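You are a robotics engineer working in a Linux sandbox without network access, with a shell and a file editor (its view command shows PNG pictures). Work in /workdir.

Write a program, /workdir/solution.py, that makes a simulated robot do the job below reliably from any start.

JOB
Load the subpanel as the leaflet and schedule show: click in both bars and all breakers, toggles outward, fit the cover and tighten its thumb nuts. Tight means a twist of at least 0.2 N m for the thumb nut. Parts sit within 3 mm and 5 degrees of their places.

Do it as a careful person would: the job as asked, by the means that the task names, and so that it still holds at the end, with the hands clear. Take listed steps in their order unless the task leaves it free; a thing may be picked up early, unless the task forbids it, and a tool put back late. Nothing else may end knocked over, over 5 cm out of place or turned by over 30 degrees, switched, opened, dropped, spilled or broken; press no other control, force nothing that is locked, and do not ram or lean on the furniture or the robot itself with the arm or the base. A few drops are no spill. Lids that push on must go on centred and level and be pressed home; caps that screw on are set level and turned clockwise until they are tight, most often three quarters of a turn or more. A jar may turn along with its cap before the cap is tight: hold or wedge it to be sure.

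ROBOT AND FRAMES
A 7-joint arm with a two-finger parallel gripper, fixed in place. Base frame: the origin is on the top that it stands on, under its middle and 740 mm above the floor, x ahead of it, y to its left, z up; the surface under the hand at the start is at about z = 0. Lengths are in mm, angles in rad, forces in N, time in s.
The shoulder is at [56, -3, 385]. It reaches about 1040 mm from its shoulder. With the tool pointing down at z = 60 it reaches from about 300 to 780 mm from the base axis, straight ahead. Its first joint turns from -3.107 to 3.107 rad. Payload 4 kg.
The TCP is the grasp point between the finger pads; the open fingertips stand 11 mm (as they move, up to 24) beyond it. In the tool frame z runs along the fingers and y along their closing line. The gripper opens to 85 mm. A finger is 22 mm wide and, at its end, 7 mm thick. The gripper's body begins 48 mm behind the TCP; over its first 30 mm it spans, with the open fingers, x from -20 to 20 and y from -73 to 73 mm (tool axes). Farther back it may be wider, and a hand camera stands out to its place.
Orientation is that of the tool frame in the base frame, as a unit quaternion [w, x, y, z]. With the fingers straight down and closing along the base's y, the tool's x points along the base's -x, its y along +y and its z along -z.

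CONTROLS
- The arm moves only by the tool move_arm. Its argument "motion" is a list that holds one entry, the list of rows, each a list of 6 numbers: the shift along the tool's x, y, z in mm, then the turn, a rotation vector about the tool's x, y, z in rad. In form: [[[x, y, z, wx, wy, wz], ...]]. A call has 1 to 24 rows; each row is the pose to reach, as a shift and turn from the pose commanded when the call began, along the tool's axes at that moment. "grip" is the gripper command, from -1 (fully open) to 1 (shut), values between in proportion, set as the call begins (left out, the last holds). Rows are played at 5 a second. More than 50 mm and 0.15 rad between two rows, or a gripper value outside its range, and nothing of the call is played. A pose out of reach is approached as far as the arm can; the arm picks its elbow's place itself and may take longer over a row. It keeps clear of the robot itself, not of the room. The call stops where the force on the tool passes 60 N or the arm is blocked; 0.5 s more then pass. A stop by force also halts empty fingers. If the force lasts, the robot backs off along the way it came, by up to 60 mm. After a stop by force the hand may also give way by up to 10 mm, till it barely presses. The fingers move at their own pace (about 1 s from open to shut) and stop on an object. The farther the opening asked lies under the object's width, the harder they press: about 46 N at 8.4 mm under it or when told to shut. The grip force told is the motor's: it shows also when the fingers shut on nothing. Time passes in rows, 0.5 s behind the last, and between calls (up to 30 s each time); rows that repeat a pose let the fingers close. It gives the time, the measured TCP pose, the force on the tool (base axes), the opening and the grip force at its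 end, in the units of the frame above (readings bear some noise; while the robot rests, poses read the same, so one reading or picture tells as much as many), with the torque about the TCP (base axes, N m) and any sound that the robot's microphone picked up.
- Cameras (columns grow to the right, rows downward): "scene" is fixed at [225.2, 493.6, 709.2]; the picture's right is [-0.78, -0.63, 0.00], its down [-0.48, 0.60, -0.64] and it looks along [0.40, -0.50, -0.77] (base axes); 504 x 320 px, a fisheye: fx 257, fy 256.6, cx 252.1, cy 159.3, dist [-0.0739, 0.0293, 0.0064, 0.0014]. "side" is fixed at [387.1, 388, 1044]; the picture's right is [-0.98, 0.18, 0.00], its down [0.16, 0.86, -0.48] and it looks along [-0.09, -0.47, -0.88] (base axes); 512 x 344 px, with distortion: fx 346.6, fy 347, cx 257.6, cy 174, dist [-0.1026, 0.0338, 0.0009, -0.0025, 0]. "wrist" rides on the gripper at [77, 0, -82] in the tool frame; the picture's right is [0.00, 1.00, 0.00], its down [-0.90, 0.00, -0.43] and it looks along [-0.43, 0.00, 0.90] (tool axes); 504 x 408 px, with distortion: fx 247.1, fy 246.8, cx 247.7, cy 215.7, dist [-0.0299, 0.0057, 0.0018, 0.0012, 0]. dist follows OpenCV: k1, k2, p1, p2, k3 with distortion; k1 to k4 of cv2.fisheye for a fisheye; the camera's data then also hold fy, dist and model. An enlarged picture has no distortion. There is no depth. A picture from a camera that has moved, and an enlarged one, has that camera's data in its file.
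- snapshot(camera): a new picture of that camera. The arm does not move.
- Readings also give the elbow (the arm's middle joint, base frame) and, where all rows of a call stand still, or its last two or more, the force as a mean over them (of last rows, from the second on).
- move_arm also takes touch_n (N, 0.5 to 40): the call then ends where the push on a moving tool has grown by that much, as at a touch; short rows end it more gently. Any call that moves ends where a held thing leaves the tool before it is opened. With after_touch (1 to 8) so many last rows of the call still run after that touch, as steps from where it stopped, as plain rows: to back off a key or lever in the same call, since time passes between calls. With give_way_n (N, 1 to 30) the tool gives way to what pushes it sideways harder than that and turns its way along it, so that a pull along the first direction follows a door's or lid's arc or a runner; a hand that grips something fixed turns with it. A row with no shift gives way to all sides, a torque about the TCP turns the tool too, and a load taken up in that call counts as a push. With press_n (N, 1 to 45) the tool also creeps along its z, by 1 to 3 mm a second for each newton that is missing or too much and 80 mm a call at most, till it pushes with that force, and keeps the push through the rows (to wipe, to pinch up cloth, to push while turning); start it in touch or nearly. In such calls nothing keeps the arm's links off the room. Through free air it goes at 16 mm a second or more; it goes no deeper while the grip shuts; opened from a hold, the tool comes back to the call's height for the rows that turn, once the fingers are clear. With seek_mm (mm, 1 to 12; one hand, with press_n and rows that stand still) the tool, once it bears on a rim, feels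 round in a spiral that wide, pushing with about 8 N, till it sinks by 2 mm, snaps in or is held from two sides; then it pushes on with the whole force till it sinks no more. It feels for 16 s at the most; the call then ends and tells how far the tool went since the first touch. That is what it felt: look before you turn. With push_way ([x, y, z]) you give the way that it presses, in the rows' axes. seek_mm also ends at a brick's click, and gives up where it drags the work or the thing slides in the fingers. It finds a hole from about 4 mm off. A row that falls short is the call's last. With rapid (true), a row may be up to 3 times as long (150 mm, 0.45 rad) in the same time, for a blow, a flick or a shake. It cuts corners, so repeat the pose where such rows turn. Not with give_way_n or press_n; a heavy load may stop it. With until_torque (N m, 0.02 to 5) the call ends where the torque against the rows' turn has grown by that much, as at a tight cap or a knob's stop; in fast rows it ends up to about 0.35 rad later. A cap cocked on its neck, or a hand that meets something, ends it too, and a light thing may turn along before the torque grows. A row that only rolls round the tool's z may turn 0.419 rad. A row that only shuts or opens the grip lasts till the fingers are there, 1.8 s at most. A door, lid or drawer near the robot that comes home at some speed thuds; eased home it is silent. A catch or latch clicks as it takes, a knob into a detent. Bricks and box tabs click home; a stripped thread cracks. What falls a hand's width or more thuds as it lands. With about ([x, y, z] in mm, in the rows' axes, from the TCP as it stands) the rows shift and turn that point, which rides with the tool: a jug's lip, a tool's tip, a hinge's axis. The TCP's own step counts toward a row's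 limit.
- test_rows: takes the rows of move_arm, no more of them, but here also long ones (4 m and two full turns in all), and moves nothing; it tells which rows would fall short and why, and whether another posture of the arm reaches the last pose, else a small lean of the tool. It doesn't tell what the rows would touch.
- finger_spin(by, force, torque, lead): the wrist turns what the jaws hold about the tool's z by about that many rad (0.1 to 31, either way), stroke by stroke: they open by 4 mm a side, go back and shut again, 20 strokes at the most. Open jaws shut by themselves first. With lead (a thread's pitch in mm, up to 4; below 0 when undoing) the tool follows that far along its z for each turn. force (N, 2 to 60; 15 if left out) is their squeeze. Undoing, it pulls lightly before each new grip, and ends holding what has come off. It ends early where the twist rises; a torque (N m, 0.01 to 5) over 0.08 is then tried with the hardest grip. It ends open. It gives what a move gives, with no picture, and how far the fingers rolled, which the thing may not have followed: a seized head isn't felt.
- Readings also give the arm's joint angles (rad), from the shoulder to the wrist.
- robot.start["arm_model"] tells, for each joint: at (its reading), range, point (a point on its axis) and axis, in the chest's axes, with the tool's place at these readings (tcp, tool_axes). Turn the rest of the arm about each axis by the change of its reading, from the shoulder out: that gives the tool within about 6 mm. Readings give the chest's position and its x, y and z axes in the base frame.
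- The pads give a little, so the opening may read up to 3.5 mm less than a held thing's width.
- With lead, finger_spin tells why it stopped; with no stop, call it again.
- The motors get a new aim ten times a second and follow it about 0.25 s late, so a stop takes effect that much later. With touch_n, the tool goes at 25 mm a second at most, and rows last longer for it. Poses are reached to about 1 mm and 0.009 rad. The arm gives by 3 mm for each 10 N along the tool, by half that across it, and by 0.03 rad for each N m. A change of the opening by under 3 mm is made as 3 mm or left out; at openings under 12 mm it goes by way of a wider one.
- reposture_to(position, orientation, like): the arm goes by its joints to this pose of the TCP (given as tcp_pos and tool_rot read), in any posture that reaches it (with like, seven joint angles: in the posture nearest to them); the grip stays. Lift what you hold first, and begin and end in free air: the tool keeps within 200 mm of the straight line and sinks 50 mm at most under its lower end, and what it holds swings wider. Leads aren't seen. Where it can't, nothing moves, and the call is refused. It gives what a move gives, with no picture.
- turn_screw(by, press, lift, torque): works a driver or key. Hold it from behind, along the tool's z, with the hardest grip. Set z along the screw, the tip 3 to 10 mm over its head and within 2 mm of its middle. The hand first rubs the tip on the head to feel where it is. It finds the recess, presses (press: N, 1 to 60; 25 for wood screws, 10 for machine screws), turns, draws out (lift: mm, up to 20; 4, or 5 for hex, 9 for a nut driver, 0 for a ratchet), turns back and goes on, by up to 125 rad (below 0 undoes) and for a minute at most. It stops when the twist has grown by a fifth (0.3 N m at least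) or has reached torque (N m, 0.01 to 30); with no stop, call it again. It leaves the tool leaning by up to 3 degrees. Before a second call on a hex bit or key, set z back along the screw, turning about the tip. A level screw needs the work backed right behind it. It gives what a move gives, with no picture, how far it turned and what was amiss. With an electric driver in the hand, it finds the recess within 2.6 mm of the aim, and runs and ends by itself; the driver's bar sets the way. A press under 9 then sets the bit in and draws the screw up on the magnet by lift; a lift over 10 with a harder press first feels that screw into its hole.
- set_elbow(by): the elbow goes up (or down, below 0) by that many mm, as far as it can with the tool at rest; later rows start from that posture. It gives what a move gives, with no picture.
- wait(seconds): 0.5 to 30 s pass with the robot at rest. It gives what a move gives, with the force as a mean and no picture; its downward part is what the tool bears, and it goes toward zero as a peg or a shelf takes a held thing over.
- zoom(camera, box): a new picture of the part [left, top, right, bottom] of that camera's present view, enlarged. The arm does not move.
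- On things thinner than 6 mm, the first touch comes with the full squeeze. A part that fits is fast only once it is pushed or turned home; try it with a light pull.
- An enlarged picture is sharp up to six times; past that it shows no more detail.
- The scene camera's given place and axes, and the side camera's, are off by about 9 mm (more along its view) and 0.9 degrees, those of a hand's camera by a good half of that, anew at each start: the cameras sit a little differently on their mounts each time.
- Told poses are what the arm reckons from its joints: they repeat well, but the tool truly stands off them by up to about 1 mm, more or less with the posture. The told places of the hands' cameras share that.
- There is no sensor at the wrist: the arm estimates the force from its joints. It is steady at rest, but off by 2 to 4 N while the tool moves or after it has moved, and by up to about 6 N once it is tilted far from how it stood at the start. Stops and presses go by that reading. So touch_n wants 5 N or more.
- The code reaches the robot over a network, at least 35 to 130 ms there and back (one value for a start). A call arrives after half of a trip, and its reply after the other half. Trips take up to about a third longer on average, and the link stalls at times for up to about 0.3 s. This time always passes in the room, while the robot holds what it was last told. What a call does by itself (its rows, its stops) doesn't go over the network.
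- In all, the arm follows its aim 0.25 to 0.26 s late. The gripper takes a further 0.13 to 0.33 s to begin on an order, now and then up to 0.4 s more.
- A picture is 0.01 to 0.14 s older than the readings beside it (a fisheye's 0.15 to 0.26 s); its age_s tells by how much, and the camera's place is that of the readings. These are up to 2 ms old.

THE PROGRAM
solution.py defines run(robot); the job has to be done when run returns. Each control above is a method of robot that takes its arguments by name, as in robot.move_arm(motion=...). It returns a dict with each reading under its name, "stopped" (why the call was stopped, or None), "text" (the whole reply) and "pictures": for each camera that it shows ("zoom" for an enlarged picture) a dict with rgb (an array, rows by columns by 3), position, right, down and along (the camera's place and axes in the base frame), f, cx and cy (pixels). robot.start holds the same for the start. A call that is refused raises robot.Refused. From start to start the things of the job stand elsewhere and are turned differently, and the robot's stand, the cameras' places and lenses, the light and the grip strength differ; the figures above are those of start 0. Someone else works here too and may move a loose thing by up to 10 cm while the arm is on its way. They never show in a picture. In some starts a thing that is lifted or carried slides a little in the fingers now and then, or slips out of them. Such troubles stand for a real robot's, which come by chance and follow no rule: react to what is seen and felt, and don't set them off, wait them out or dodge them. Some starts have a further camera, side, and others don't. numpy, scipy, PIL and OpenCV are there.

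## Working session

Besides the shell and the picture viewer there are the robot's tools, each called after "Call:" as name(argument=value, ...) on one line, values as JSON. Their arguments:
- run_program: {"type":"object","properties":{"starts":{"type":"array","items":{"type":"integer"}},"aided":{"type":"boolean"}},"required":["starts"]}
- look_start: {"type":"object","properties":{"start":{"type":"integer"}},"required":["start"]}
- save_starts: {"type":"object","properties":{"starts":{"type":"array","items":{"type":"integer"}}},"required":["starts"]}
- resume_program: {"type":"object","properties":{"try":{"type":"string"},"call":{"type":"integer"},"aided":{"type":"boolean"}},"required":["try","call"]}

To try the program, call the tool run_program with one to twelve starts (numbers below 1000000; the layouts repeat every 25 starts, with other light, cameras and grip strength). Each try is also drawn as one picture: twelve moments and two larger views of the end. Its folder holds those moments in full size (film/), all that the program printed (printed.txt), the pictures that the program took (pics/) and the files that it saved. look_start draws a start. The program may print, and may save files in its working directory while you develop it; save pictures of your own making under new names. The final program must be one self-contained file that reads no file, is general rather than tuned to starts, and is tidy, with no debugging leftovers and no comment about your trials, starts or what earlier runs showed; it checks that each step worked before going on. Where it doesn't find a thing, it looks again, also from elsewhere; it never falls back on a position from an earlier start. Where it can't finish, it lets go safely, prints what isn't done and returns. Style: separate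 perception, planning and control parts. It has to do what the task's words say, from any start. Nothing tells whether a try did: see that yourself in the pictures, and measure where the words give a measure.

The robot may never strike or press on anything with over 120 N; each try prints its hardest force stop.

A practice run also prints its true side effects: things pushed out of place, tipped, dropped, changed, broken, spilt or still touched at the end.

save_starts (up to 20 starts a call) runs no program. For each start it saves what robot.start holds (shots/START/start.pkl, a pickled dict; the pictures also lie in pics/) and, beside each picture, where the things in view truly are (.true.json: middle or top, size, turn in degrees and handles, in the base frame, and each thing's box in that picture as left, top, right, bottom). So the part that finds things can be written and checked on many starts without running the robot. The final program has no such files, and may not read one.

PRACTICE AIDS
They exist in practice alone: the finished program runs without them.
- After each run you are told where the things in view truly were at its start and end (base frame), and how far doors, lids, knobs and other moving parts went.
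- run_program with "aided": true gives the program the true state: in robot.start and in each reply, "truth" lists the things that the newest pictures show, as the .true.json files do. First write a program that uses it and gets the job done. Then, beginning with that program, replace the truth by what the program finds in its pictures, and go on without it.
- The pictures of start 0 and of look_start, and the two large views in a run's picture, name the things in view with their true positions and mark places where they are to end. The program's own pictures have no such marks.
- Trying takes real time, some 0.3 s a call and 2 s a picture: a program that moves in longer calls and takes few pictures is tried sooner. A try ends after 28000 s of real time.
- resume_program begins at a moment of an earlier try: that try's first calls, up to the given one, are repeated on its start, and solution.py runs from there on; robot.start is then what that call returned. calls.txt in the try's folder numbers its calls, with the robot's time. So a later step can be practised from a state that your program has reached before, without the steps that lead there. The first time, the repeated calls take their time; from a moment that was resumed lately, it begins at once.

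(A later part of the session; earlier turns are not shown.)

```bash
cd /workdir && cat src/g_job.py
```

```text
# ======================================================================================
# Control: looking round
# ======================================================================================

class Scout:
    """Takes the hand clear of everything from pose to pose, and the camera to what must be seen."""
    TALL = STAND + box(2000, 2000, (0, 325))        # nothing on the worktop is higher
    BEHIND = box(670, (180, 540), (0, 320))         # where the boards stand, in the panel's frame
    LOOKS = [(380, 0, -2.2), (220, 0, -2.2), (300, 36, None), (220, 0, -0.7),       # distance, slant, wrist's roll
             (220, 0, 0.7), (300, -36, None), (220, 0, 2.2), (380, 0, 2.2)]

    def __init__(self, arm):
        self.arm, self.scene, self.part = arm, None, None       # `part` is the one in hand
        self.unseen = Boxes()                                   # room to keep out of for now
        self.failed = []                                        # poses of the tool at which a grip did not work

    def obstacles(self):
        known = self.scene and self.scene.panel is not None
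        return self.scene.solids(without=self.part) + self.unseen if known else self.TALL

    def route(self, goal, obstacles=None):
        body = hand(int(round(self.arm.opening)))
        if self.arm.held:
            body += self.part.model.shape.body.at(inverse(self.arm.held.pose))
        return plan_route(self.arm.tool, goal, body, self.obstacles() if obstacles is None else obstacles)

    def go(self, goal, obstacles=None):
        self.arm.follow(self.route(goal, obstacles))

    def go_to_first(self, goals, obstacles=None):
        """Takes the hand to the first of these poses that it can get to, and tells which that is."""
        for k, goal in enumerate(goals[:10]):
            try:
                route = self.route(goal, obstacles)
            except Setback:
                continue
            self.arm.follow(route)
            return k
        raise Setback('the hand cannot get there')

    def ready_fingers(self, opening):
        """Opens or narrows the empty fingers; higher up, if here they would brush something."""
        swept = solid(*(fingers(int(each)) for each in np.linspace(self.arm.opening, opening, 4)[1:]))
        tools = np.array([shift(rise * Z) @ self.arm.aim for rise in range(0, 80, 10)])
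        clear = swept.gaps(tools, self.obstacles()) > 5
        if not clear[0]:
            self.go_to_first(tools[clear])
        self.arm.set_fingers(opening)

    def go_to_see(self, points, distance, sides=FROM_ABOVE, without=None):
        self.go_to_first(lookouts(points, sides, distance, self.arm.tool, int(round(self.arm.opening)),
                                  self.obstacles(), self.scene.solids(without=without)))

    def survey(self):
        """Finds the panel, the boards and the parts."""
        arm, views = self.arm, []
        arm.slide(shift(max(0, 395 - arm.tool[2, 3]) * Z) @ arm.tool @ twist(arm.joints[6] / 3 * Z), 45)
        for distance in (480, 580):
            for swing in np.linspace(-105, 93, 7)[::-1 if arm.tool[1, 3] > 0 else 1]:
                self.go(overlook(swing, distance), self.TALL)
                views.append(arm.look())
            self.scene = Scene(table_shade(views))
            if any(self.measure_panel(guess) for guess in self.scene.panel_guesses(views)):
                break
        else:
            raise Setback('the panel is not to be seen')
        for view in views:
            view.remount(arm.mount)
        self.find_boards(views)
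        views += self.tour()
        self.scene.find_boards(views)
        self.scene.search(views, *self.scene.region(), MODELS)

    def find_boards(self, views):
        """Finds the leaflet and the schedule in these pictures, or else in more, taken from their front."""
        panel = self.scene.panel
        self.scene.find_boards(views)
        self.unseen = self.BEHIND.at(panel)
        for x in (-350, 0, 350):
            if len(self.scene.boards) < 2:
                with suppress(Setback):
                    self.go_to_see(apply(panel, [x, 300, 120] + 80 * CUBE), 450, facing(-panel[:3, 1]))
                    views.append(self.arm.look())
                    self.scene.find_boards(views)
        self.unseen = Boxes()

    def measure_panel(self, guess):
        """Tells whether the panel is near the guess. If so, looks at it from near and far and with the hand
        turned every way, which also tells how the camera sits on its mount."""
        arm, sightings = self.arm, []

        def look(pose, distance, obstacles, sides=FROM_ABOVE, roll=None):
            corners = PANEL_HULL.at(pose).corners()
            self.go_to_first(lookouts(corners, sides, distance, arm.tool, int(FULL_OPENING), obstacles, roll=roll),
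                             obstacles)
            view = arm.look(corners, 12 if sightings else 80)
            found = sight_panel(pose, view, 20 if sightings else 80)
            if found.score > 0.45:
                sightings.append((view, inverse(view.pose) @ found.pose))
                arm.mount, pose = calibrate(sightings)
            return pose

        with suppress(Setback):
            guess = look(guess, 470, self.TALL)
        if not sightings:
            return False
        low = STAND + box(2000, 2000, (0, 90)) + self.BEHIND.at(guess)
        for distance, slant, roll in self.LOOKS:
            with suppress(Setback):
                guess = look(guess, distance, low, sides_near(slanted(slant, guess[:3, 0])), roll)
        self.scene.panel = guess
        return True

    def tour(self, sides=FROM_ABOVE):
        """Pictures that between them show the whole worktop from above."""
        unseen, views = self.scene.ground(), []
        blockers = self.scene.fixtures() + PANEL_HULL.at(self.scene.panel)
        for _ in range(18):
            apart = np.linalg.norm(unseen[:, None] - unseen, axis=2)
            gain = (apart < 170).sum(1) / (np.linalg.norm(unseen - self.arm.tool[:3, 3], axis=1) + 100)
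            if not len(unseen):
                break
            apart = apart[gain.argmax()]
            done = apart < 90
            with suppress(Setback):
                self.go_to_see(unseen[apart < 170], 340, sides)
                views.append(self.arm.look())
                done |= covered(views[-1], unseen, blockers)
            unseen = unseen[~done]
        return views

    def inspect(self, part, sides):
        """Looks closely at a part and round it; returns what lies there now, if anything."""
        corners, middle = part.body.corners(), part.middle
        self.go_to_see(corners, 380 if part.model is PLATE else 260, sides, without=part)
        views = [self.arm.look(), self.arm.look(corners, 25)]
        now = self.update(views, middle)
        for side in (1, -1):
            if now in self.scene.loose and not now.certain and now.model in BARS + BREAKERS:
                with suppress(Setback):
                    self.go_to_see(now.body.corners(), 240, facing(side * now.pose[:3, 2]), without=now)
                    views.append(self.arm.look(now.body.corners()))
                    self.scene.track(views[1:])
        return now if now in self.scene.loose else None

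    def update(self, views, spot, reach=130):
        self.scene.track(views)
        self.scene.search(views, spot - reach, spot + reach, MODELS[1:], thorough=True)
        near = [part for part in self.scene.loose if np.linalg.norm((part.middle - spot)[:2]) < 30]
        return max(near, key=lambda part: part.score, default=None)

    def doubt_neighbours(self, part):
        """Looks from two more sides at whatever seems to lie by a part, and forgets what that doesn't bear out."""
        scene = self.scene
        for other in [each for each in scene.loose if np.linalg.norm(each.middle - part.middle) < 150]:
            if other is not part and other.score < SURE:
                views, corners = [], other.body.corners()
                for way in (scene.panel[:3, 0], -scene.panel[:3, 0]):
                    self.go_to_see(corners, 300, sides_near(slanted(25, way)), without=other)
                    views.append(self.arm.look(corners, 25))
                if judge(other.model, other.pose, views, scene.solids(without=other), scene.table).score < LIKELY:
                    scene.loose.remove(other)

    def rummage(self, place, spot, needed):
        """Looks from five sides for a part that lies on or against something near a spot; returns it, if any."""
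        scene, views, space = self.scene, [], spot * (X + Y) + 40 * Z + CUBE * [150, 150, 40]
        scene.loose = [part for part in scene.loose if part.model is not place.kind.model
                       or not part.lodged and part.score > SURE or abs(part.middle - spot)[:2].max() > 150]
        for way in [Z] + [slanted(24, heading(angle)) for angle in range(0, 360, 90)]:
            with suppress(Setback):
                self.go_to_see(space, 370, sides_near(way))
                views.append(self.arm.look(space, 20))
        if not views:
            return None
        found = fit(scene.assembly(), scene.panel, views, FLAT, 5)
        if found.score > LIKELY and found.seen > 0.5:
            scene.move_panel(found.pose)
        return scene.search_space(views, space.min(0), space.max(0), place, needed)

    def find(self, kind, sides=FROM_ABOVE):
        """A loose part of this kind that a close look has just borne out."""
        for attempt in range(3):
            passed = []
            while candidates := [part for part in self.scene.candidates(kind, doubtful=attempt > 0)
                                 if all(np.linalg.norm(part.middle - spot) > 20 for spot in passed)]:
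                part = min(candidates, key=lambda each: 6 * each.misfits.get(kind, 1) + self.effort(each))
                passed.append(part.middle)
                part = self.inspect(part, sides)
                if part and part.kind is kind and part.sharp:
                    return part
            sides = sides_near(slanted(25, heading(120 * attempt)))
            views = self.tour(sides)
            self.scene.track(views)
            self.scene.search(views, *self.scene.region(), MODELS, thorough=attempt > 0)
        raise Missing(f'no {kind.name} is to be seen')

    def effort(self, part):
        """How hard a part is to take, by the room round it, how well it was seen, and earlier failures."""
        cramped = min(grip_costs(part.pose, part.model.grips, self.scene.solids(without=part)).min(), 5)
        failures = sum(np.linalg.norm(tool[:3, 3] - part.middle) < 50 for tool in self.failed)
        return cramped - 4 * part.score + 2 * failures


# ======================================================================================
# Control: the job
# ======================================================================================

class Job(Scout):
    ATTEMPTS = 12
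    NUDGES = [(0, 0), (0, -0.8), (0, 0.8), (0.8, 0), (-0.8, 0), (1.3, -1.3), (-1.3, -1.3), (1.3, 1.3), (-1.3, 1.3)]

    def __init__(self, arm):
        super().__init__(arm)
        self.view = None        # the last picture of the part in hand
        self.nut = None         # where the nut that was set on last will be once it is tight
        self.turns = 0.0        # how far it has been turned
        self.astray = []        # spots where a part may have fallen, each with the score that a sighting needs

    def complete(self, place):
        self.fill(place)
        self.reseat()
        if place.kind is THUMB_NUT:
            self.screw_down(place)

    def fill(self, place):
        """Brings a part of the right kind to its place and makes it fast, with several attempts."""
        searched, snaps = False, self.arm.snaps
        for attempt in range(self.ATTEMPTS):
            sides = sides_near(slanted(20, heading(100 * attempt))) if attempt > 1 else FROM_ABOVE
            try:
                if not self.retrieve(place, snaps):
                    self.bring(self.find(place.kind, sides), place)
                return
            except Missing:
                if searched:
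                    raise
                last_seen = [part.middle for part in self.scene.vanished if part.kind is place.kind][-2:]
                self.astray += [(spot, FAINTLY) for spot in [self.scene.panel[:3, 3], *last_seen]]
                searched = True
            except Setback as setback:
                print(f'{place.kind.name}, {place.where}: {setback}; trying again')
                self.recover()
        raise Setback(f'the {place.kind.name} would not go to its place')

    def bring(self, part, place):
        for _ in range(5):
            target, is_place = self.carry(self.pick_up(part, place))
            if is_place:
                return self.install(place, target)
            unsure = self.arm.held.play or not part.certain
            self.set_down(target)
            if unsure:
                part = self.find(place.kind)
        raise Setback('it could not be turned the right way')

    def pick_up(self, part, place):
        """Lifts a part by the grip that best takes it to this place, or just away; returns the plan for that."""
        transfer = Transfer(self.scene, part, place)
        if not (grips := transfer.grips(part)):
            self.doubt_neighbours(part)
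            transfer = Transfer(self.scene, part, place)
        if not (grips := grips or transfer.grips(part)):
            self.drag(part)
            raise Setback('there was no room for the fingers')
        grips.sort(key=lambda grip: sum(max(difference(part.pose @ grip.pose, tool)) < 12 for tool in self.failed))
        self.take(part, grips)
        self.arm.slide(shift(20 * Z) @ self.arm.aim, 10)
        return transfer

    def drag(self, part):
        """Draws a part out of a tight spot, with the shut fingers pressed lightly on its top."""
        arm, options = self.arm, drags(self.scene, part)
        self.ready_fingers(0)
        tool, way = options[self.go_to_first([tool @ shift(-APPROACH * Z) for tool, _ in options])]
        arm.touch(tool @ shift(6 * Z), 6)
        if difference(arm.tool, tool)[0] < 5:
            arm.press(8, along=way)
            part.pose = shift((arm.tool - tool)[:3, 3] * (X + Y)) @ part.pose
        arm.back_off()

    def take(self, part, grips, in_panel=False):
        """Closes the fingers on a part, with the first of these grips that the hand can get to."""
        arm = self.arm
        self.ready_fingers(grips[0].opening(in_panel))
        grip = grips[self.go_to_first([part.pose @ grip.pose @ shift(-APPROACH * Z) for grip in grips])]
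        arm.set_fingers(grip.opening(in_panel))
        self.failed.append(part.pose @ grip.pose)
        part.pose = self.confirm(part)
        tool = part.pose @ grip.pose
        arm.slide(tool @ shift(-APPROACH * Z))
        if arm.touch(tool, 12, 5.0):
            arm.back_off()
            raise Setback('the fingers met something')
        arm.settle(tool, 0.8)
        arm.set_fingers(0)
        if not grip.width - 4 < arm.opening < grip.width + grip.play + 3:
            arm.set_fingers(grip.opening(in_panel))
            arm.back_off()
            raise Setback('the fingers did not close on it as they should')
        self.failed.pop()
        taken = inverse(part.pose) @ arm.tool
        self.part, arm.held = part, replace(grip, pose=shift(taken[:3, 3] - grip.pose[:3, 3]) @ grip.pose)

    def confirm(self, part):
        """Just where a part lies before the fingers, provided that it lies as was thought."""
        shape, others = part.model.shape, self.scene.solids(without=part)
        views = [self.arm.look(part.body.corners())]
        found = fit(shape, part.pose, views, NEARLY_FLAT, 5, others)
        if found.score < 0.35 or difference(found.pose, part.pose)[0] > 4.5:
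            raise Setback('it is no longer where it was')
        if part.model in BREAKERS:
            if fit(shape, found.pose @ turn(Z, 180), views, NEARLY_FLAT, 5, others).weight > 1.15 * found.weight:
                raise Setback('its toggle is at the other end')
        return found.pose

    def carry(self, transfer):
        """Takes the part to hover over its next stop; returns that, and whether it is the part's place."""
        for _ in range(4):
            target, is_place = self.hover(transfer)
            if self.arm.held.play or self.check_hold(target):
                return target, is_place
        raise Setback('it keeps sliding in the fingers')

    def hover(self, transfer):
        targets = transfer.targets(self.arm.held)
        return targets[self.go_to_first([shift((self.part.model.hover if is_place else 25) * Z) @ target
                                         @ self.arm.held.pose for target, is_place in targets])]

    def check_hold(self, target):
        """Measures how the part lies in the fingers, and tells whether it has stayed put; if not, this grip
        no longer serves to fit it. What lies behind it can mislead, so bad news gets a second look."""
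        arm = self.arm
        found, slid = self.measure_hold(target)
        if slid or found.score < 0.3:
            self.go_to_first([shift(apply(turn(Z, bearing(target[:3, 0]) + angle), [9, 11, 14])) @ arm.aim
                              for angle in range(0, 360, 90)] + [arm.aim])
            found, slid = self.measure_hold(target)
        if found.score < 0.25:
            raise Setback('it cannot be made out in the fingers')
        arm.held.pose = inverse(found.pose) @ self.view.tool
        arm.held.firm &= not slid
        return not slid

    def measure_hold(self, target):
        """Fits the part in hand to a picture that also shows where it is to go."""
        arm, part, shape = self.arm, self.part, self.part.model.shape
        poses = (arm.tool @ inverse(arm.held.pose), target)
        self.view = arm.look(np.vstack([shape.body.at(pose).corners() for pose in poses]), 45)
        return fit_in_hand(shape, arm.held, part.pose[2, :3], self.view, self.scene.solids(without=part))

    def set_down(self, target):
        tool = target @ self.arm.held.pose
        self.arm.slide(shift(max(self.arm.tool[2, 3] - tool[2, 3], 3) * Z) @ tool)
        self.arm.touch(shift(-12 * Z) @ tool)
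        self.part.pose = target
        self.let_go()

    def let_go(self, in_panel=False):
        self.arm.ease()
        if self.arm.held:
            self.arm.set_fingers(self.arm.held.opening(in_panel))
        self.part = None
        self.arm.back_off()

    def install(self, place, target):
        arm, part, scene = self.arm, self.part, self.scene
        reference = LOADED if part.model in (PLATE, KNOB) else scene.assembly()
        hiding = solid(part.model.shape.body.at(arm.tool @ inverse(arm.held.pose)),
                       *(each.body for each in scene.fitted if each.model in (PLATE, KNOB)))
        panel = fit(reference, scene.panel, [self.view], ALMOST_FIXED, 2.5, hiding).pose
        seen = panel @ inverse(scene.panel) @ target
        if part.model is PLATE:
            self.seat_cover(seen)
        elif part.model is KNOB:
            self.start_nut(seen)
        else:
            self.click_in(seen, panel)
        scene.count_fitted(part, target)
        scene.move_panel(panel)
        self.let_go(in_panel=True)

    def lower(self, target, clear, home, axes):
        """Lowers the part from `clear` mm above its place, a little aside each time, and feels about unless it
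        comes within `home` mm of it. Whenever it ends about that near, yields how many snaps had been heard
        before; gives up once it has slid."""
        arm, seat = self.arm, target @ self.arm.held.pose
        creep = np.zeros(3)     # how far feeling about has shifted it in the fingers

        def height():
            return arm.tool[2, 3] - seat[2, 3]

        for nudge in self.NUDGES:
            aside = axes[:3, :2] @ nudge - creep
            arm.settle(shift(aside + clear * Z) @ seat)
            snaps = arm.snaps
            arm.touch(shift(aside - 4 * Z) @ seat, step=2.0)
            slid = height() >= home and self.measure_hold(target)[1]
            if height() >= home and not slid:
                arm.press(10, seek_mm=3)
            if height() < home + 1.5 and not slid or arm.snaps > snaps:
                yield snaps
                slid = height() < -3.5
            arm.ease()
            arm.slide(shift((seat[2, 3] + clear - arm.aim[2, 3]) * Z) @ arm.aim)
            if slid:
                break
            found, slid = self.measure_hold(target)
            if found.score > LIKELY and not slid:
                creep = (found.pose - arm.tool @ inverse(arm.held.pose))[:3, 3] * (X + Y)
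        arm.slide(shift(self.part.model.hover * Z) @ seat)
        raise Setback('it does not go in')

    def click_in(self, target, panel):
        arm = self.arm
        seat = shift(-3 * panel[:3, 1] * (self.part.model in BREAKERS)) @ target @ arm.held.pose
        arm.slide(shift(self.part.model.hover * Z) @ seat)
        if arm.touch(shift(9 * Z) @ seat, 10, 5.0):
            arm.slide(shift(self.part.model.hover * Z) @ seat)
            raise Setback('something is in its way')
        for snaps in self.lower(target, 7, 3, panel):
            if self.press_home(snaps):
                return

    def press_home(self, snaps):
        """Presses ever harder until a snap is heard beyond so many; tells whether one was."""
        for force in (32, 45):
            if self.arm.snaps == snaps:
                self.arm.press(force)
        return self.arm.snaps > snaps

    def press_again(self, part, snaps):
        """Does the same for a part that sits in its place and is not in hand."""
        grips = [grip for grip in part.model.grips if grip.firm]
        costs = grip_costs(part.pose, grips, self.scene.solids(without=part), True)[0]
        seat = part.pose
        try:
            self.take(part, [grips[k] for k in np.argsort(costs)], in_panel=True)
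            return self.press_home(snaps)
        finally:
            part.pose = seat
            if self.part:
                self.let_go(in_panel=True)

    def reseat(self):
        """Presses the fitted parts home again, the nearest first, while one is known to have come loose."""
        arm, here = self.arm, self.arm.tool[:3, 3]
        for part in sorted(self.scene.fitted[:-1], key=lambda each: np.linalg.norm(each.middle - here)):
            if arm.pops:
                with suppress(Setback):
                    arm.pops -= self.press_again(part, arm.snaps)
        arm.pops = 0

    def seat_cover(self, target):
        for _ in self.lower(target, 22, 2, target):
            return self.arm.press(12)

    def start_nut(self, target):
        """Sets a nut over the stud's tip, down to where the thread begins."""
        next(self.lower(target, 19, 10, target))
        self.nut = shift((self.arm.tool @ inverse(self.arm.held.pose))[:3, 3] * (X + Y) + target[2, 3] * Z)
        self.turns = 0.0

    def screw_down(self, place):
        """Tightens the nut that was just set on. If that fails, looks for it, and sets it on anew if it is gone."""
        for _ in range(4):
            part = self.scene.fitted[-1]
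            try:
                return self.tighten(part)
            except Setback as setback:
                print(f'{place.kind.name}, {place.where}: {setback}; trying again')
            self.go_to_see(part.body.corners(), 260, without=part)
            guess = shift(max(THREAD - self.turns, 0) * Z) @ self.nut
            found = fit(NUT, guess, [self.arm.look(part.body.corners(), 40)], FLAT, 20)
            if found.score > LIKELY:
                self.nut = shift((found.pose - guess)[:3, 3]) @ self.nut
            else:
                self.scene.fitted.pop()
                self.fill(place)
        raise Setback('the nut cannot be tightened')

    def tighten(self, part):
        """Turns the nut down its thread, stroke by stroke, until it is tight."""
        arm = self.arm
        grip, length = plan_strokes(self.nut, self.scene.solids(without=part))
        self.go(self.nut @ grip.pose @ shift(-APPROACH * Z))
        try:
            while self.turns < THREAD + 6:
                rise = shift(max(THREAD - self.turns, 0) * Z)
                arm.settle(rise @ self.nut @ grip.pose, 0.9)
                arm.set_fingers(0)
                if arm.opening < grip.width - 4:
                    raise Setback('the jaws missed it')
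                self.nut = centred(self.nut, grip, arm.tool)
                if self.twist(rise @ self.nut, grip, length, self.turns > THREAD + 0.3):
                    return
                self.nut, self.turns = centred(self.nut, grip, arm.tool), self.turns + length / 360
                arm.set_fingers(grip.opening())
                arm.play(stroke(rise @ self.nut, grip, length, 0))
            raise Setback('it does not get tight')
        finally:
            arm.set_fingers(grip.opening())
            arm.back_off()

    def twist(self, nut, grip, length, overdue):
        """One clockwise stroke, in single steps wherever the nut resists; tells whether it is tight.
        A tight nut stays behind, and its corners force the jaws apart: that takes about 0.5 N m."""
        arm, angle = self.arm, 0.0
        while angle < length - 8 and (overdue or arm.play(stroke(nut, grip, angle, length), until_torque=0.3)):
            angle = max(angle, (10 - bearing((inverse(nut) @ arm.tool @ inverse(grip.pose))[:3, 0])) % 360 - 10)
            narrowest = arm.opening
            for tool in stroke(nut, grip, angle, min(angle + 60, length)):
                arm.play([tool, tool])
                narrowest = min(narrowest, arm.opening)
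                if arm.opening > narrowest + 1.1:
                    return True
            angle += 60
        return False

    def recover(self):
        """Gets the hand free after a setback: a part in it is set aside, one that fell is looked for."""
        for attempt in range(4):
            if self.arm.held:
                with suppress(Setback):
                    self.set_aside(attempt)
        if self.arm.held:
            raise Setback('the hand cannot get rid of a part')
        if self.part:
            with suppress(Setback):
                self.look_for_fallen()

    def set_aside(self, attempt):
        """Lays the part in hand flat on the table; at later attempts unmeasured, and at last just as it is held."""
        arm, part = self.arm, self.part
        if attempt:
            arm.touch(shift(40 * Z) @ arm.aim, 20, 5.0)
        if attempt < 2:
            return self.set_down((self.hover if attempt else self.carry)(Transfer(self.scene, part, None))[0])
        self.go_to_first(drop_offs(self.scene, part, arm.held))
        arm.touch(shift(-50 * Z) @ arm.aim)
        part.pose, part.score = arm.tool @ inverse(arm.held.pose), 0.0      # it may topple: any sighting is better
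        self.let_go()

    def look_for_fallen(self):
        def count():
            return sum(part.model is model and part.score > 0.4 for part in self.scene.loose)

        model, spot = self.part.model, self.arm.tool[:3, 3] * (X + Y)
        self.scene.loose.remove(self.part)
        self.astray.append((spot, FAINTLY))
        self.part, before = None, count()
        self.arm.set_fingers(self.arm.opening + 20)
        self.go_to_see(spot + 60 * CUBE * (X + Y) + 10 * Z, 330)
        self.arm.set_fingers(FULL_OPENING)
        self.update([self.arm.look()], spot, 250)
        if count() > before:
            self.astray.pop()
            if PANEL_HULL.at(self.scene.panel).distance(spot[None]).min() == 0:
                self.astray.append((spot, PLAINLY))

    def retrieve(self, place, snaps):
        """Finds the parts that have come to lie on or against something, and lays them flat on the table.
        Tells whether one has fallen right into this place instead, and has snapped home there."""
        while self.astray:
            (spot, needed), middle = self.astray[-1], self.scene.panel[:3, 3]
            part = self.rummage(place, spot, needed)
            if not part and 30 < np.linalg.norm((spot - middle)[:2]) < 300:
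                part = self.rummage(place, middle, needed)
            if part and part.lodged:
                self.astray[-1] = (part.middle, PLAINLY)
                seats = [seat for seat in place.seats(self.scene.panel) if max(difference(part.pose, seat)) < 4.5]
                if seats and part.model in BARS + BREAKERS and self.press_again(part, snaps):
                    self.scene.count_fitted(part, seats[0])
                    self.astray = []
                    return True
                transfer = self.pick_up(part, None)
            self.astray.pop()
            if self.arm.held:
                self.set_down(self.carry(transfer)[0])
        return False

    def stand_clear(self):
        """Lowers onto whatever is below anything that is still in hand, and takes the hand up and away."""
        arm = self.arm
        if arm.held:
            with suppress(Setback):
                arm.touch(shift(-arm.tool[2, 3] * Z) @ arm.tool)
                self.let_go()
        try:
            self.go(overlook(np.clip(bearing(arm.tool[:3, 3] - SHOULDER), -90, 90)))
        except Setback:
            arm.touch(shift(max(200 - arm.tool[2, 3], 0) * Z) @ arm.tool, 15, 5.0)


def run(robot):
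    job, todo = Job(Arm(robot)), list(PLACES)
    try:
        job.survey()
        while todo:
            job.complete(todo[0])
            todo.pop(0)
    except Setback as setback:
        print(f'Stopped: {setback}. Not done:', '; '.join(f'{place.kind.name} ({place.where})' for place in todo))
    with suppress(Setback):
        job.stand_clear()
```

```bash
cd /workdir && cat src/e_plan.py
```

```text
# ======================================================================================
# Planning: the arm's reach and its routes
# ======================================================================================

SHOULDER = np.array([60.0, 0.0, 384.8])
UPPER_ARM, FOREARM, WRIST = 420.8, 314.3, 309.5
NEAREST, FARTHEST = 251.0, 720.0        # the wrist's centre from the shoulder
LEAST_LEAN = 0.17                       # of the upper arm, in rad: more upright, the elbow wanders off
DOWN = turn(Y, 180) @ turn(Z, 180)      # fingers down, camera ahead


class Setback(Exception):
    """A step can't be done, or didn't work, as things stand."""


class Missing(Setback):
    """A part is nowhere to be seen."""


class Posture:
    """How the arm stands, with its elbow up, for each of many poses of the tool."""

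    def __init__(self, tools):
        tools = np.reshape(tools, (-1, 4, 4))
        self.wrist = tools[:, :3, 3] - WRIST * tools[:, :3, 2]
        arm = self.wrist - SHOULDER
        self.span = np.linalg.norm(arm, axis=1)
        self.swing = np.arctan2(arm[:, 1], arm[:, 0])
        bend = np.arccos(np.clip((self.span ** 2 - UPPER_ARM ** 2 - FOREARM ** 2) / (2 * UPPER_ARM * FOREARM), -1, 1))
        self.lean = (np.arccos(arm[:, 2] / self.span)
                     - np.arctan2(FOREARM * np.sin(bend), UPPER_ARM + FOREARM * np.cos(bend)))
        forearm = Rotation.from_euler('ZY', np.column_stack([self.swing, self.lean + bend])).as_matrix()
        self.elbow = self.wrist - FOREARM * forearm[:, :, 2]
        m = forearm.transpose(0, 2, 1) @ tools[:, :3, :3] * [-1, -1, 1]
        self.flex = np.arccos(np.clip(m[:, 2, 2], -1, 1))
        self.tuck = m[:, 0, 2]      # how far the hand bends inward; bent outward, the wrist is apt to flip over
        self.roll = -np.arctan2(m[:, 1, 0] - m[:, 0, 1], m[:, 0, 0] + m[:, 1, 1])
        self.wring = -np.arctan2(m[:, 1, 2], self.tuck) * np.minimum(1, self.flex / 0.4)

    @property
    def room(self):
        """How far the arm is from the nearest of its limits, in steps of 3 mm or 0.02 rad."""
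        angles = [self.lean - LEAST_LEAN, 2.6 - abs(self.swing), 1.9 - self.flex, self.tuck + 0.1 * self.flex ** 2,
                  2.8 - abs(self.roll), 2.8 - abs(self.roll - self.wring)]
        return np.minimum(np.min(angles, axis=0) / 0.02, np.minimum(self.span - NEAREST, FARTHEST - self.span) / 3)

    def strain(self, reserve=0.0):
        """Grows toward the joints' ends; infinite where less room is left than the reserve."""
        excess = np.maximum([abs(self.roll - self.wring) - 1.5, abs(self.wring) - 0.6, NEAREST + 15 - self.span,
                             self.span - FARTHEST + 40, 0.35 - self.lean, 0.2 - self.tuck], 0)
        return np.where(self.room > reserve, [0.33, 0.5, 2e-3, 3e-4, 10, 10] @ excess ** 2, np.inf)

    def forearm_gap(self, obstacles):
        points = np.linspace(self.wrist, self.elbow, 5).reshape(-1, 3)
        tall = obstacles[obstacles.middle[:, 2] + np.linalg.norm(obstacles.half, axis=1) > 150]
        return tall.distance(points).min(0, initial=1e3).reshape(5, -1).min(0) - 50


def within_reach(tools):
    """The tool's poses, each moved outward or inward just as far as the arm needs."""
    arm = tools[:, :3, 3] - WRIST * tools[:, :3, 2] - SHOULDER
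    out = np.linalg.norm(arm[:, :2], axis=1)
    least, most = (np.sqrt(np.maximum(span ** 2 - arm[:, 2] ** 2, 0)) for span in (NEAREST, FARTHEST))
    drop = arm[:, 2] - UPPER_ARM * np.cos(LEAST_LEAN)
    least = np.maximum(least, UPPER_ARM * np.sin(LEAST_LEAN) + np.sqrt(np.maximum(FOREARM ** 2 - drop ** 2, 0)))
    tools = tools.copy()
    tools[:, :2, 3] += unit(arm[:, :2]) * (np.clip(out, np.maximum(least, 150), most) - out)[:, None]
    return tools


def coordinates(tool):
    """A pose as swing, distance and height of the wrist, tilt against the upright, and roll."""
    wrist = tool[:3, 3] - WRIST * tool[:3, 2] - SHOULDER
    swing = np.arctan2(wrist[1], wrist[0])
    local = twist(-swing * Z) @ tool
    tilt = unit(np.cross(-Z, local[:3, 2])) * np.arccos(np.clip(-local[2, 2], -1, 1))
    roll = np.radians(bearing((twist(-tilt) @ local)[:3, 0]))
    return np.r_[swing, apply(twist(-swing * Z), tool[:3, 3] - SHOULDER), tilt[:2], roll]


def sweep(start, end, count):
    """Poses from one set of coordinates to another, both included."""
    steps = np.linspace(start, end, count)
    swing = Rotation.from_rotvec(np.outer(steps[:, 0], Z))
    tilt = Rotation.from_rotvec(np.pad(steps[:, 4:6], ((0, 0), (0, 1))))
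    tools = np.tile(SAME, (count, 1, 1))
    tools[:, :3, :3] = (swing * tilt * Rotation.from_rotvec(np.outer(steps[:, 6], Z))).as_matrix() @ DOWN[:3, :3]
    tools[:, :3, 3] = swing.apply(steps[:, 1:4]) + SHOULDER
    return tools


def travel(start, end):
    """About how far the hand goes between coordinates, with turns counted as ways too."""
    change = (end - start) * [450, 1, 1, 1, 330, 330, 200]
    return np.linalg.norm(change, axis=-1)


def plan_route(start, goal, body, obstacles):
    """Poses that take the hand, whose solid is `body`, clear of everything; and its gap at each."""
    if body.gaps(goal, obstacles)[0] < -1.5:
        raise Setback('something is in the way')
    for narrows in (10, 90):
        if route := find_route(start, goal, body, obstacles + TABLE, narrows):
            return route
    raise Setback('there is no clear route')


def find_route(start, goal, body, obstacles, narrows):
    """A route that has as little room as its ends only within `narrows` mm of them, if there is one."""
    ends = np.array([start, goal])
    end_gaps, start_room = np.minimum(body.gaps(ends, obstacles), 20) - 1.5, Posture(start).room[0]
    arm_gap = min(Posture(start).forearm_gap(obstacles)[0] - 3, 10)

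    def leg(a, b):
        wanted = sweep(a, b, int(travel(a, b) / 9) + 2)
        tools = within_reach(wanted)
        offsets = np.linalg.norm(tools[:, None, :3, 3] - ends[:, :3, 3], axis=2)
        tools[offsets.min(1) < 1] = wanted[offsets.min(1) < 1]
        posture, gaps = Posture(tools), body.gaps(tools, obstacles, 40)
        needed = np.minimum((end_gaps + 0.2 * np.maximum(offsets - narrows, 0)).min(1), 20)
        reached = (posture.room > np.minimum(start_room - 3 + offsets[:, 0] / 40, -1.5)) | (offsets[:, 0] < 25)
        clear = (gaps >= needed) & (posture.forearm_gap(obstacles) > arm_gap)
        return (tools, gaps) if (reached & clear).all() else None

    nodes = [coordinates(start), coordinates(goal)]
    for tool in (start, goal):
        offsets = [height * Z for height in (30, 70, 120, 190, 280)] + [-80 * tool[:3, 2], -160 * tool[:3, 2]]
        offsets += [110 * heading(angle) + height * Z for angle in range(0, 360, 60) for height in (20, 90)]
        stops = [coordinates(via) for via in within_reach(np.array([shift(offset) @ tool for offset in offsets]))]
        nodes += stops + [stop * [1, 1, 1, 1, 0, 0, 1] for stop in stops[1:5]] + [stops[4] * [1, 1, 1, 1, 0, 0, 0]]
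    nodes = np.array(nodes)
    lengths = travel(nodes[:, None], nodes[None]) + 25
    stuck = [k for k in range(2, len(nodes)) if leg(nodes[k], nodes[k]) is None]
    lengths[stuck], lengths[:, stuck] = np.inf, np.inf
    legs = {}
    for _ in range(400):
        costs, before = dijkstra(lengths, indices=1, return_predecessors=True)
        if np.isinf(costs[0]):
            break
        node, route = 0, []
        while node != 1:
            pair = node, before[node]
            if pair not in legs:
                legs[pair] = leg(nodes[node], nodes[before[node]])
            if legs[pair] is None:
                lengths[pair] = lengths[pair[::-1]] = np.inf
                break
            route.append(legs[pair])
            node = before[node]
        else:
            return route
    return None


def camera_poses(target, toward_eye, distance):
    """Poses of the tool that show the target from that side, in the picture's part beyond the fingers."""
    ahead = frame(target + distance * toward_eye, X, -toward_eye)
    return np.array([ahead @ turn(Z, roll) @ turn(X, -8) @ inverse(CAMERA_ON_TOOL) for roll in range(0, 360, 20)])


def lookouts(targets, sides, distance, start, opening, obstacles, blockers=Boxes(), roll=None):
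    """Poses of the tool for a picture of these points, best first; `sides` are (way to the eye, drawback)."""
    middle, options = targets.mean(0), []
    for toward_eye, drawback in sides:
        tools = camera_poses(middle, toward_eye, distance)
        posture = Posture(tools)
        cost = drawback + posture.strain() + 4 * blockers.hide(targets, middle + distance * toward_eye).mean()
        cost += (travel(coordinates(start), np.array([coordinates(tool) for tool in tools])) / 800 if roll is None
                 else 3 * abs(posture.roll - roll))
        cost[np.minimum(hand(opening).gaps(tools, obstacles + TABLE), posture.forearm_gap(obstacles)) < 25] = np.inf
        options.append((cost.min(), tools[cost.argmin()]))
    return [tool for cost, tool in sorted(options, key=lambda option: option[0]) if np.isfinite(cost)]


def overlook(swing, distance=480):
    """A pose high over everything, from which the camera sees the worktop on that side."""
    return shift(SHOULDER * X + distance * heading(swing) + 400 * Z) @ turn(Z, swing) @ turn(Y, -12) @ DOWN


def slanted(degrees, toward):
    return np.cos(np.radians(degrees)) * Z + np.sin(np.radians(degrees)) * unit(toward)


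def facing(normal):
    """Sides from which to look at a face."""
    return [(slanted(slant, heading(bearing(normal) + aside)), abs(slant - 50) / 40 + abs(aside) / 40)
            for slant in (30, 40, 50, 60) for aside in (-40, -20, 0, 20, 40)] if abs(normal[2]) < 0.5 else FROM_ABOVE


def sides_near(way):
    """Sides from which to look, the better the nearer they are to this one."""
    return [(way, 0.0)] + [(side, 5 * np.linalg.norm(side - way)) for side, _ in FROM_ABOVE]


FROM_ABOVE = [(Z, 0.0)] + [(slanted(slant, heading(angle)), slant / 40)
                           for slant in (18, 36) for angle in range(0, 360, 45)]


# ======================================================================================
# Planning: grips, and setting a part down on the way to turn it over
# ======================================================================================

APPROACH = 35.0     # the hand comes to a grip, and leaves it, along the fingers over this distance


def by_size(grips, in_panel=False):
    """Each width and opening that occurs among some grips, and which of them have it."""
    sizes = np.array([(int(grip.width), grip.opening(in_panel)) for grip in grips])
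    return [(*size, (sizes == size).all(1)) for size in np.unique(sizes, axis=0).tolist()]


def grip_costs(poses, grips, obstacles, in_panel=False, leeway=0.0, hover=20.0):
    """How awkward each grip is on the part at each pose; infinite where it can't be taken.
    A grip that is already taken gets some leeway, since it is never quite as planned."""
    poses = np.reshape(poses, (-1, 4, 4))
    if not len(poses):
        return np.zeros((0, len(grips)))
    tools = poses[:, None] @ np.array([grip.pose for grip in grips])
    backed = tools @ shift(-APPROACH * Z)
    room = np.minimum(Posture(backed).room, Posture(shift(hover * Z) @ tools).room)
    costs = np.where(room > -0.5 - leeway / 1.5, Posture(tools).strain(1 - leeway), np.inf).reshape(len(poses), -1)
    costs += np.array([grip.drawback for grip in grips]) + (5 if in_panel else 1.2) * (1 + tools[..., 2, 2])
    costs[tools[..., 2, 2] > (-0.7 if in_panel else 0.05) + 0.02 * leeway] = np.inf
    obstacles = obstacles + TABLE
    for width, opening, mine in by_size(grips, in_panel):
        for body, where in ((fingers(width), tools), (hand(opening), tools), (hand(opening), backed)):
            chosen = np.isfinite(costs) & mine
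            if chosen.any():
                gaps = body.gaps(where[chosen], obstacles, 12)
                costs[chosen] += np.where(gaps > (1 if in_panel else 2) - leeway, (12 - gaps) / 30, np.inf)
    chosen = np.isfinite(costs)
    if chosen.any():
        costs[chosen] += np.where(Posture(tools[chosen]).forearm_gap(obstacles) > 15, 0, np.inf)
    return costs


def makeshift(grip, pose):
    """A grip as it is, less deep, or turned a little, and clear of the table: ways out of a tight spot."""
    turns = [(X, 0)] + [(axis, side * angle) for axis, angles in ((X, (7, 14)), (Y, (5, 10)), (Z, (6, 12, 18, 24)))
                        for angle in angles for side in (-1, 1)]
    for (axis, angle), back in itertools.product(turns, (0, 5)):
        tool = grip.pose @ about((fingertip(grip.width) - 7) * Z, turn(axis, angle)) @ shift(-back * Z)
        skew = abs(angle) * (axis is not Y)
        variant = Grip(tool, grip.width, grip.drawback + skew / 15 + back / 10, False, 2 + skew / 2)
        rise = 1.5 - (fingers(variant.opening()) + fingers(int(grip.width))).at(pose @ tool).corners()[:, 2].min()
        if rise < 5.5:
            yield replace(variant, pose=shift(max(rise, 0) * pose[2, :3]) @ tool)


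def nips(shape, pose):
    """Grips from above on any two opposite faces of a part's bulk, even if only by a corner."""
    body, grips = shape.body, []
    bulk = body[body.half.prod(1) > 0.15 * body.half.prod(1).max()]
    for (middle, half, axes), k in itertools.product(zip(bulk.middle, bulk.half, bulk.axes), range(3)):
        spans = [np.outer(np.linspace(-half[j], half[j], min(int(half[j] / 3) + 1, 13)), axes[:, j])
                 for j in (k - 1, k - 2)]
        for (sin, cos), a, b in itertools.product(map(sine_cosine, range(0, 360, 15)), *spans):
            toward_hand, tip = sin * axes[:, k - 1] + cos * axes[:, k - 2], middle + a + b
            if pose[2, :3] @ toward_hand > 0.4 and half[k] < 39:
                lever = np.linalg.norm(tip + 10 * toward_hand - shape.middle)
                grips += pinches(axes[:, k], 2 * half[k], toward_hand, tip, 1 + lever / 20, False)
    return [replace(grip, play=2) for grip in grips]


def take_hold(grips, body):
    """Tells for each grip whether the open fingers pass a solid, and both pads then find it."""
    tools, sound = np.array([grip.pose for grip in grips]), np.zeros(len(grips), bool)
    for width, opening, mine in by_size(grips):
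        pad = box(9, (width / 2 - 6, width / 2), (fingertip(width) - 30, fingertip(width) - 4))
        sound[mine] = ((fingers(opening).gaps(tools[mine], body) > 1) & (pad.gaps(tools[mine], body) < -1.5)
                       & (pad.at(turn(Z, 180)).gaps(tools[mine], body) < -1.5))
    return sound


def free_spots(scene, part, count=5):
    """Roomy spots on the table, within easy reach and not far out of the part's way."""
    grid = np.array([(x, y, 0) for x in range(-520, 521, 20) for y in range(-280, 341, 20)])
    spots = apply(scene.panel, grid)
    room = scene.solids(without=part).distance(spots + 10 * Z).min(0)
    out = np.linalg.norm(spots[:, :2] - SHOULDER[:2], axis=1)
    detour = sum(np.linalg.norm(spots - point, axis=1) for point in (part.middle, scene.panel[:3, 3]))
    cost = detour / 400 + np.maximum(abs(out - 450) - 60, 0) / 50 + np.maximum(130 - room, 0) / 30
    cost[(room < 62) | (abs(np.arctan2(spots[:, 1], spots[:, 0] - SHOULDER[0])) > 2.1)] = np.inf
    chosen = []
    while len(chosen) < count and np.isfinite(cost.min()):
        chosen.append((spots[cost.argmin()], cost.min()))
        cost[np.linalg.norm(spots - chosen[-1][0], axis=1) < 90] = np.inf
    return chosen


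def drop_offs(scene, part, held):
    """Poses of the tool, best first, from which a part can be lowered onto the table just as it is held."""
    reach = (fingers(int(held.width)) + part.model.shape.body.at(inverse(held.pose))).corners()[:, 2].max()
    tools = np.reshape([shift(spot + (reach + 25) * Z) @ turn(Z, yaw) @ DOWN
                        for spot, _ in free_spots(scene, part) for yaw in range(0, 360, 90)], (-1, 4, 4))
    return tools[np.argsort(Posture(tools).strain())] if len(tools) else tools


def drags(scene, part):
    """Ways to draw a part into the open with the shut fingers on its top, best first: poses of the tool, and shifts."""
    obstacles, body, shut = scene.solids(without=part), part.body, hand(0)
    spots, normals = body[body.half.prod(1).argmax()].faces(0.7)
    turns = [turn(Z, swing) @ turn(Y, slant) @ turn(Z, roll) @ DOWN
             for slant in range(0, 61, 15) for swing in range(0, 360, 30) for roll in range(0, 360, 90)]
    tips = [shut[[0, 7]].at(pose).corners() for pose in turns]
    tips = [tip[tip[:, 2] < tip[:, 2].min() + 0.1].mean(0) for tip in tips]
    tools = np.array([shift(spot - tip) @ pose for spot in spots[normals[:, 2] > 0.7] for pose, tip in zip(turns, tips)])
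    options = []
    for way in (70 * heading(angle) for angle in range(0, 360, 15)):
        steps = np.array([shift(share * way) for share in np.linspace(0, 1, 8)])
        room = body.gaps(steps, obstacles, 80)
        if room.min() > min(room[0], 2) - 1:
            costs = np.where(shut.gaps(tools, body) > -0.5, tools[:, 2, 2] - room[-1] / 20, np.inf)
            costs -= (tools[:, :3, 3] + fingertip(0) * tools[:, :3, 2] - part.middle) @ way / 2000     # pull, not push
            for poses in (tools @ shift(-APPROACH * Z), *(step @ tools for step in steps[[0, 3, 7]])):
                posture = Posture(poses)
                clear = (shut.gaps(poses, obstacles, 5) > 3) & (posture.forearm_gap(obstacles) > 15)
                costs += np.where(clear, posture.strain() / 4, np.inf)
            options += [(costs[k], tools[k], way) for k in np.argsort(costs)[:2] if np.isfinite(costs[k])]
    return [option[1:] for option in sorted(options, key=lambda option: option[0])]


class Transfer:
    """The cheapest chain of grips and stops on the table that takes a part to its place, or,
    with no place, just out of the way."""
    STOP = 2.0

    def __init__(self, scene, part, place):
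        self.model, self.obstacles = part.model, scene.solids(without=part)
        self.goals = place.seats(scene.panel) if place else []
        stops = [(shift(spot) @ turn(Z, yaw) @ rest, cost / 3) for spot, cost in free_spots(scene, part)
                 for rest in part.model.rests(part.model.parked) for yaw in range(0, 360, 30)]
        stops = [(pose, cost) for pose, cost in stops if part.model.shape.body.gaps(pose, self.obstacles)[0] > 10]
        self.poses = np.array(self.goals + [pose for pose, _ in stops])
        self.costs = self.costs_at_targets(self.model.grips)
        toll = np.array([0.0] * len(self.goals) + [self.STOP + cost for _, cost in stops])
        self.remaining = np.where(toll > 0, np.inf, 0) if place else toll
        for _ in range(4):
            self.once_held = (self.costs + self.remaining[:, None]).min(0)
            if place:
                self.remaining = np.where(toll > 0, toll + (self.costs + self.once_held).min(1), 0)

    def costs_at_targets(self, grips, leeway=0.0):
        unfit = [0 if grip.firm else np.inf for grip in grips]
        return np.vstack([grip_costs(self.goals, grips, self.obstacles, True, leeway, self.model.hover) + unfit,
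                          grip_costs(self.poses[len(self.goals):], grips, self.obstacles, False, leeway)])

    def grips(self, part):
        """The grips that can be taken on the part as it lies, best first."""
        grips = list(self.model.grips)
        costs = grip_costs(part.pose, grips, self.obstacles)[0] + (np.inf if part.lodged else self.once_held)
        if np.isfinite(costs).sum() < 3:
            shape = self.model.shape
            others = [variant for grip in grips for variant in makeshift(grip, part.pose)] + nips(shape, part.pose)
            roomy, tight = (grip_costs(part.pose, others, self.obstacles, False, leeway)[0] for leeway in (0, 1.2))
            now = np.where(take_hold(others, shape.body), np.minimum(roomy, tight + 3), np.inf)
            best = np.argsort(now)[:400]
            others = [others[k] for k in best]
            later = (self.costs_at_targets(others, leeway=0.5) + self.remaining[:, None]).min(0, initial=np.inf)
            grips, costs = grips + others, np.r_[costs, now[best] + later + 2]
        return [grips[k] for k in np.argsort(costs) if np.isfinite(costs[k])]

    def targets(self, held):
        """Where to take the part, which is held like this, best first, and whether that is its place."""
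        costs = self.costs_at_targets([held], leeway=1.5)[:, 0] + self.remaining
        return [(self.poses[k], k < len(self.goals)) for k in np.argsort(costs) if np.isfinite(costs[k])]


def longest_stroke(nut, grip, obstacles):
    """The yaw of the grip on the nut from which it can be turned farthest clockwise, and how far."""
    yaws = np.arange(360, -360, -10)
    tools = np.array([nut @ turn(Z, yaw) @ grip.pose for yaw in yaws])
    posture, best, run = Posture(tools), (0, 0), 0
    free = (hand(grip.opening()).gaps(tools, obstacles) > 1.5) & (posture.forearm_gap(obstacles) > 15)
    free &= posture.room > 0
    for k in range(1, len(yaws)):
        run = run + 10 if free[k - 1] and free[k] else 0
        best = max(best, (run, yaws[k] + run))
    return best[::-1]


def plan_strokes(nut, obstacles):
    """The grip at which each stroke on a nut begins, and the stroke's length in degrees. That is a little
    short of a multiple of the nut's flats, so that the next stroke finds them square to the jaws."""
    grips = tilted_grips(25, 6, range(0, 41, 5), [0], lead=19)
    options = [(grip, *longest_stroke(nut, grip, obstacles)) for grip in grips]
    grip, yaw, length = max(options, key=lambda option: min(option[2], 270) / (1 + 2 * option[0].drawback))
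    if length < 40:
        raise Setback('there is no room to turn the nut')
    return Grip(turn(Z, yaw) @ grip.pose, grip.width), min((length + 5) // 45, 6) * 45 - 5


def centred(nut, grip, tool):
    """Where a nut stands, given that jaws shut on it are drawn to its middle along their closing line."""
    closing = unit(tool[:3, 1] * (X + Y))
    return shift(closing * (closing @ (tool @ inverse(grip.pose) - nut)[:3, 3])) @ nut


def stroke(nut, grip, start, end):
    """The poses that turn a nut from one clockwise angle to another and follow its thread."""
    angles = np.linspace(start, end, int(abs(end - start) / 8) + 2)
    return [nut @ shift(-angle / 360 * Z) @ turn(Z, -angle) @ grip.pose for angle in angles[1:]]
```

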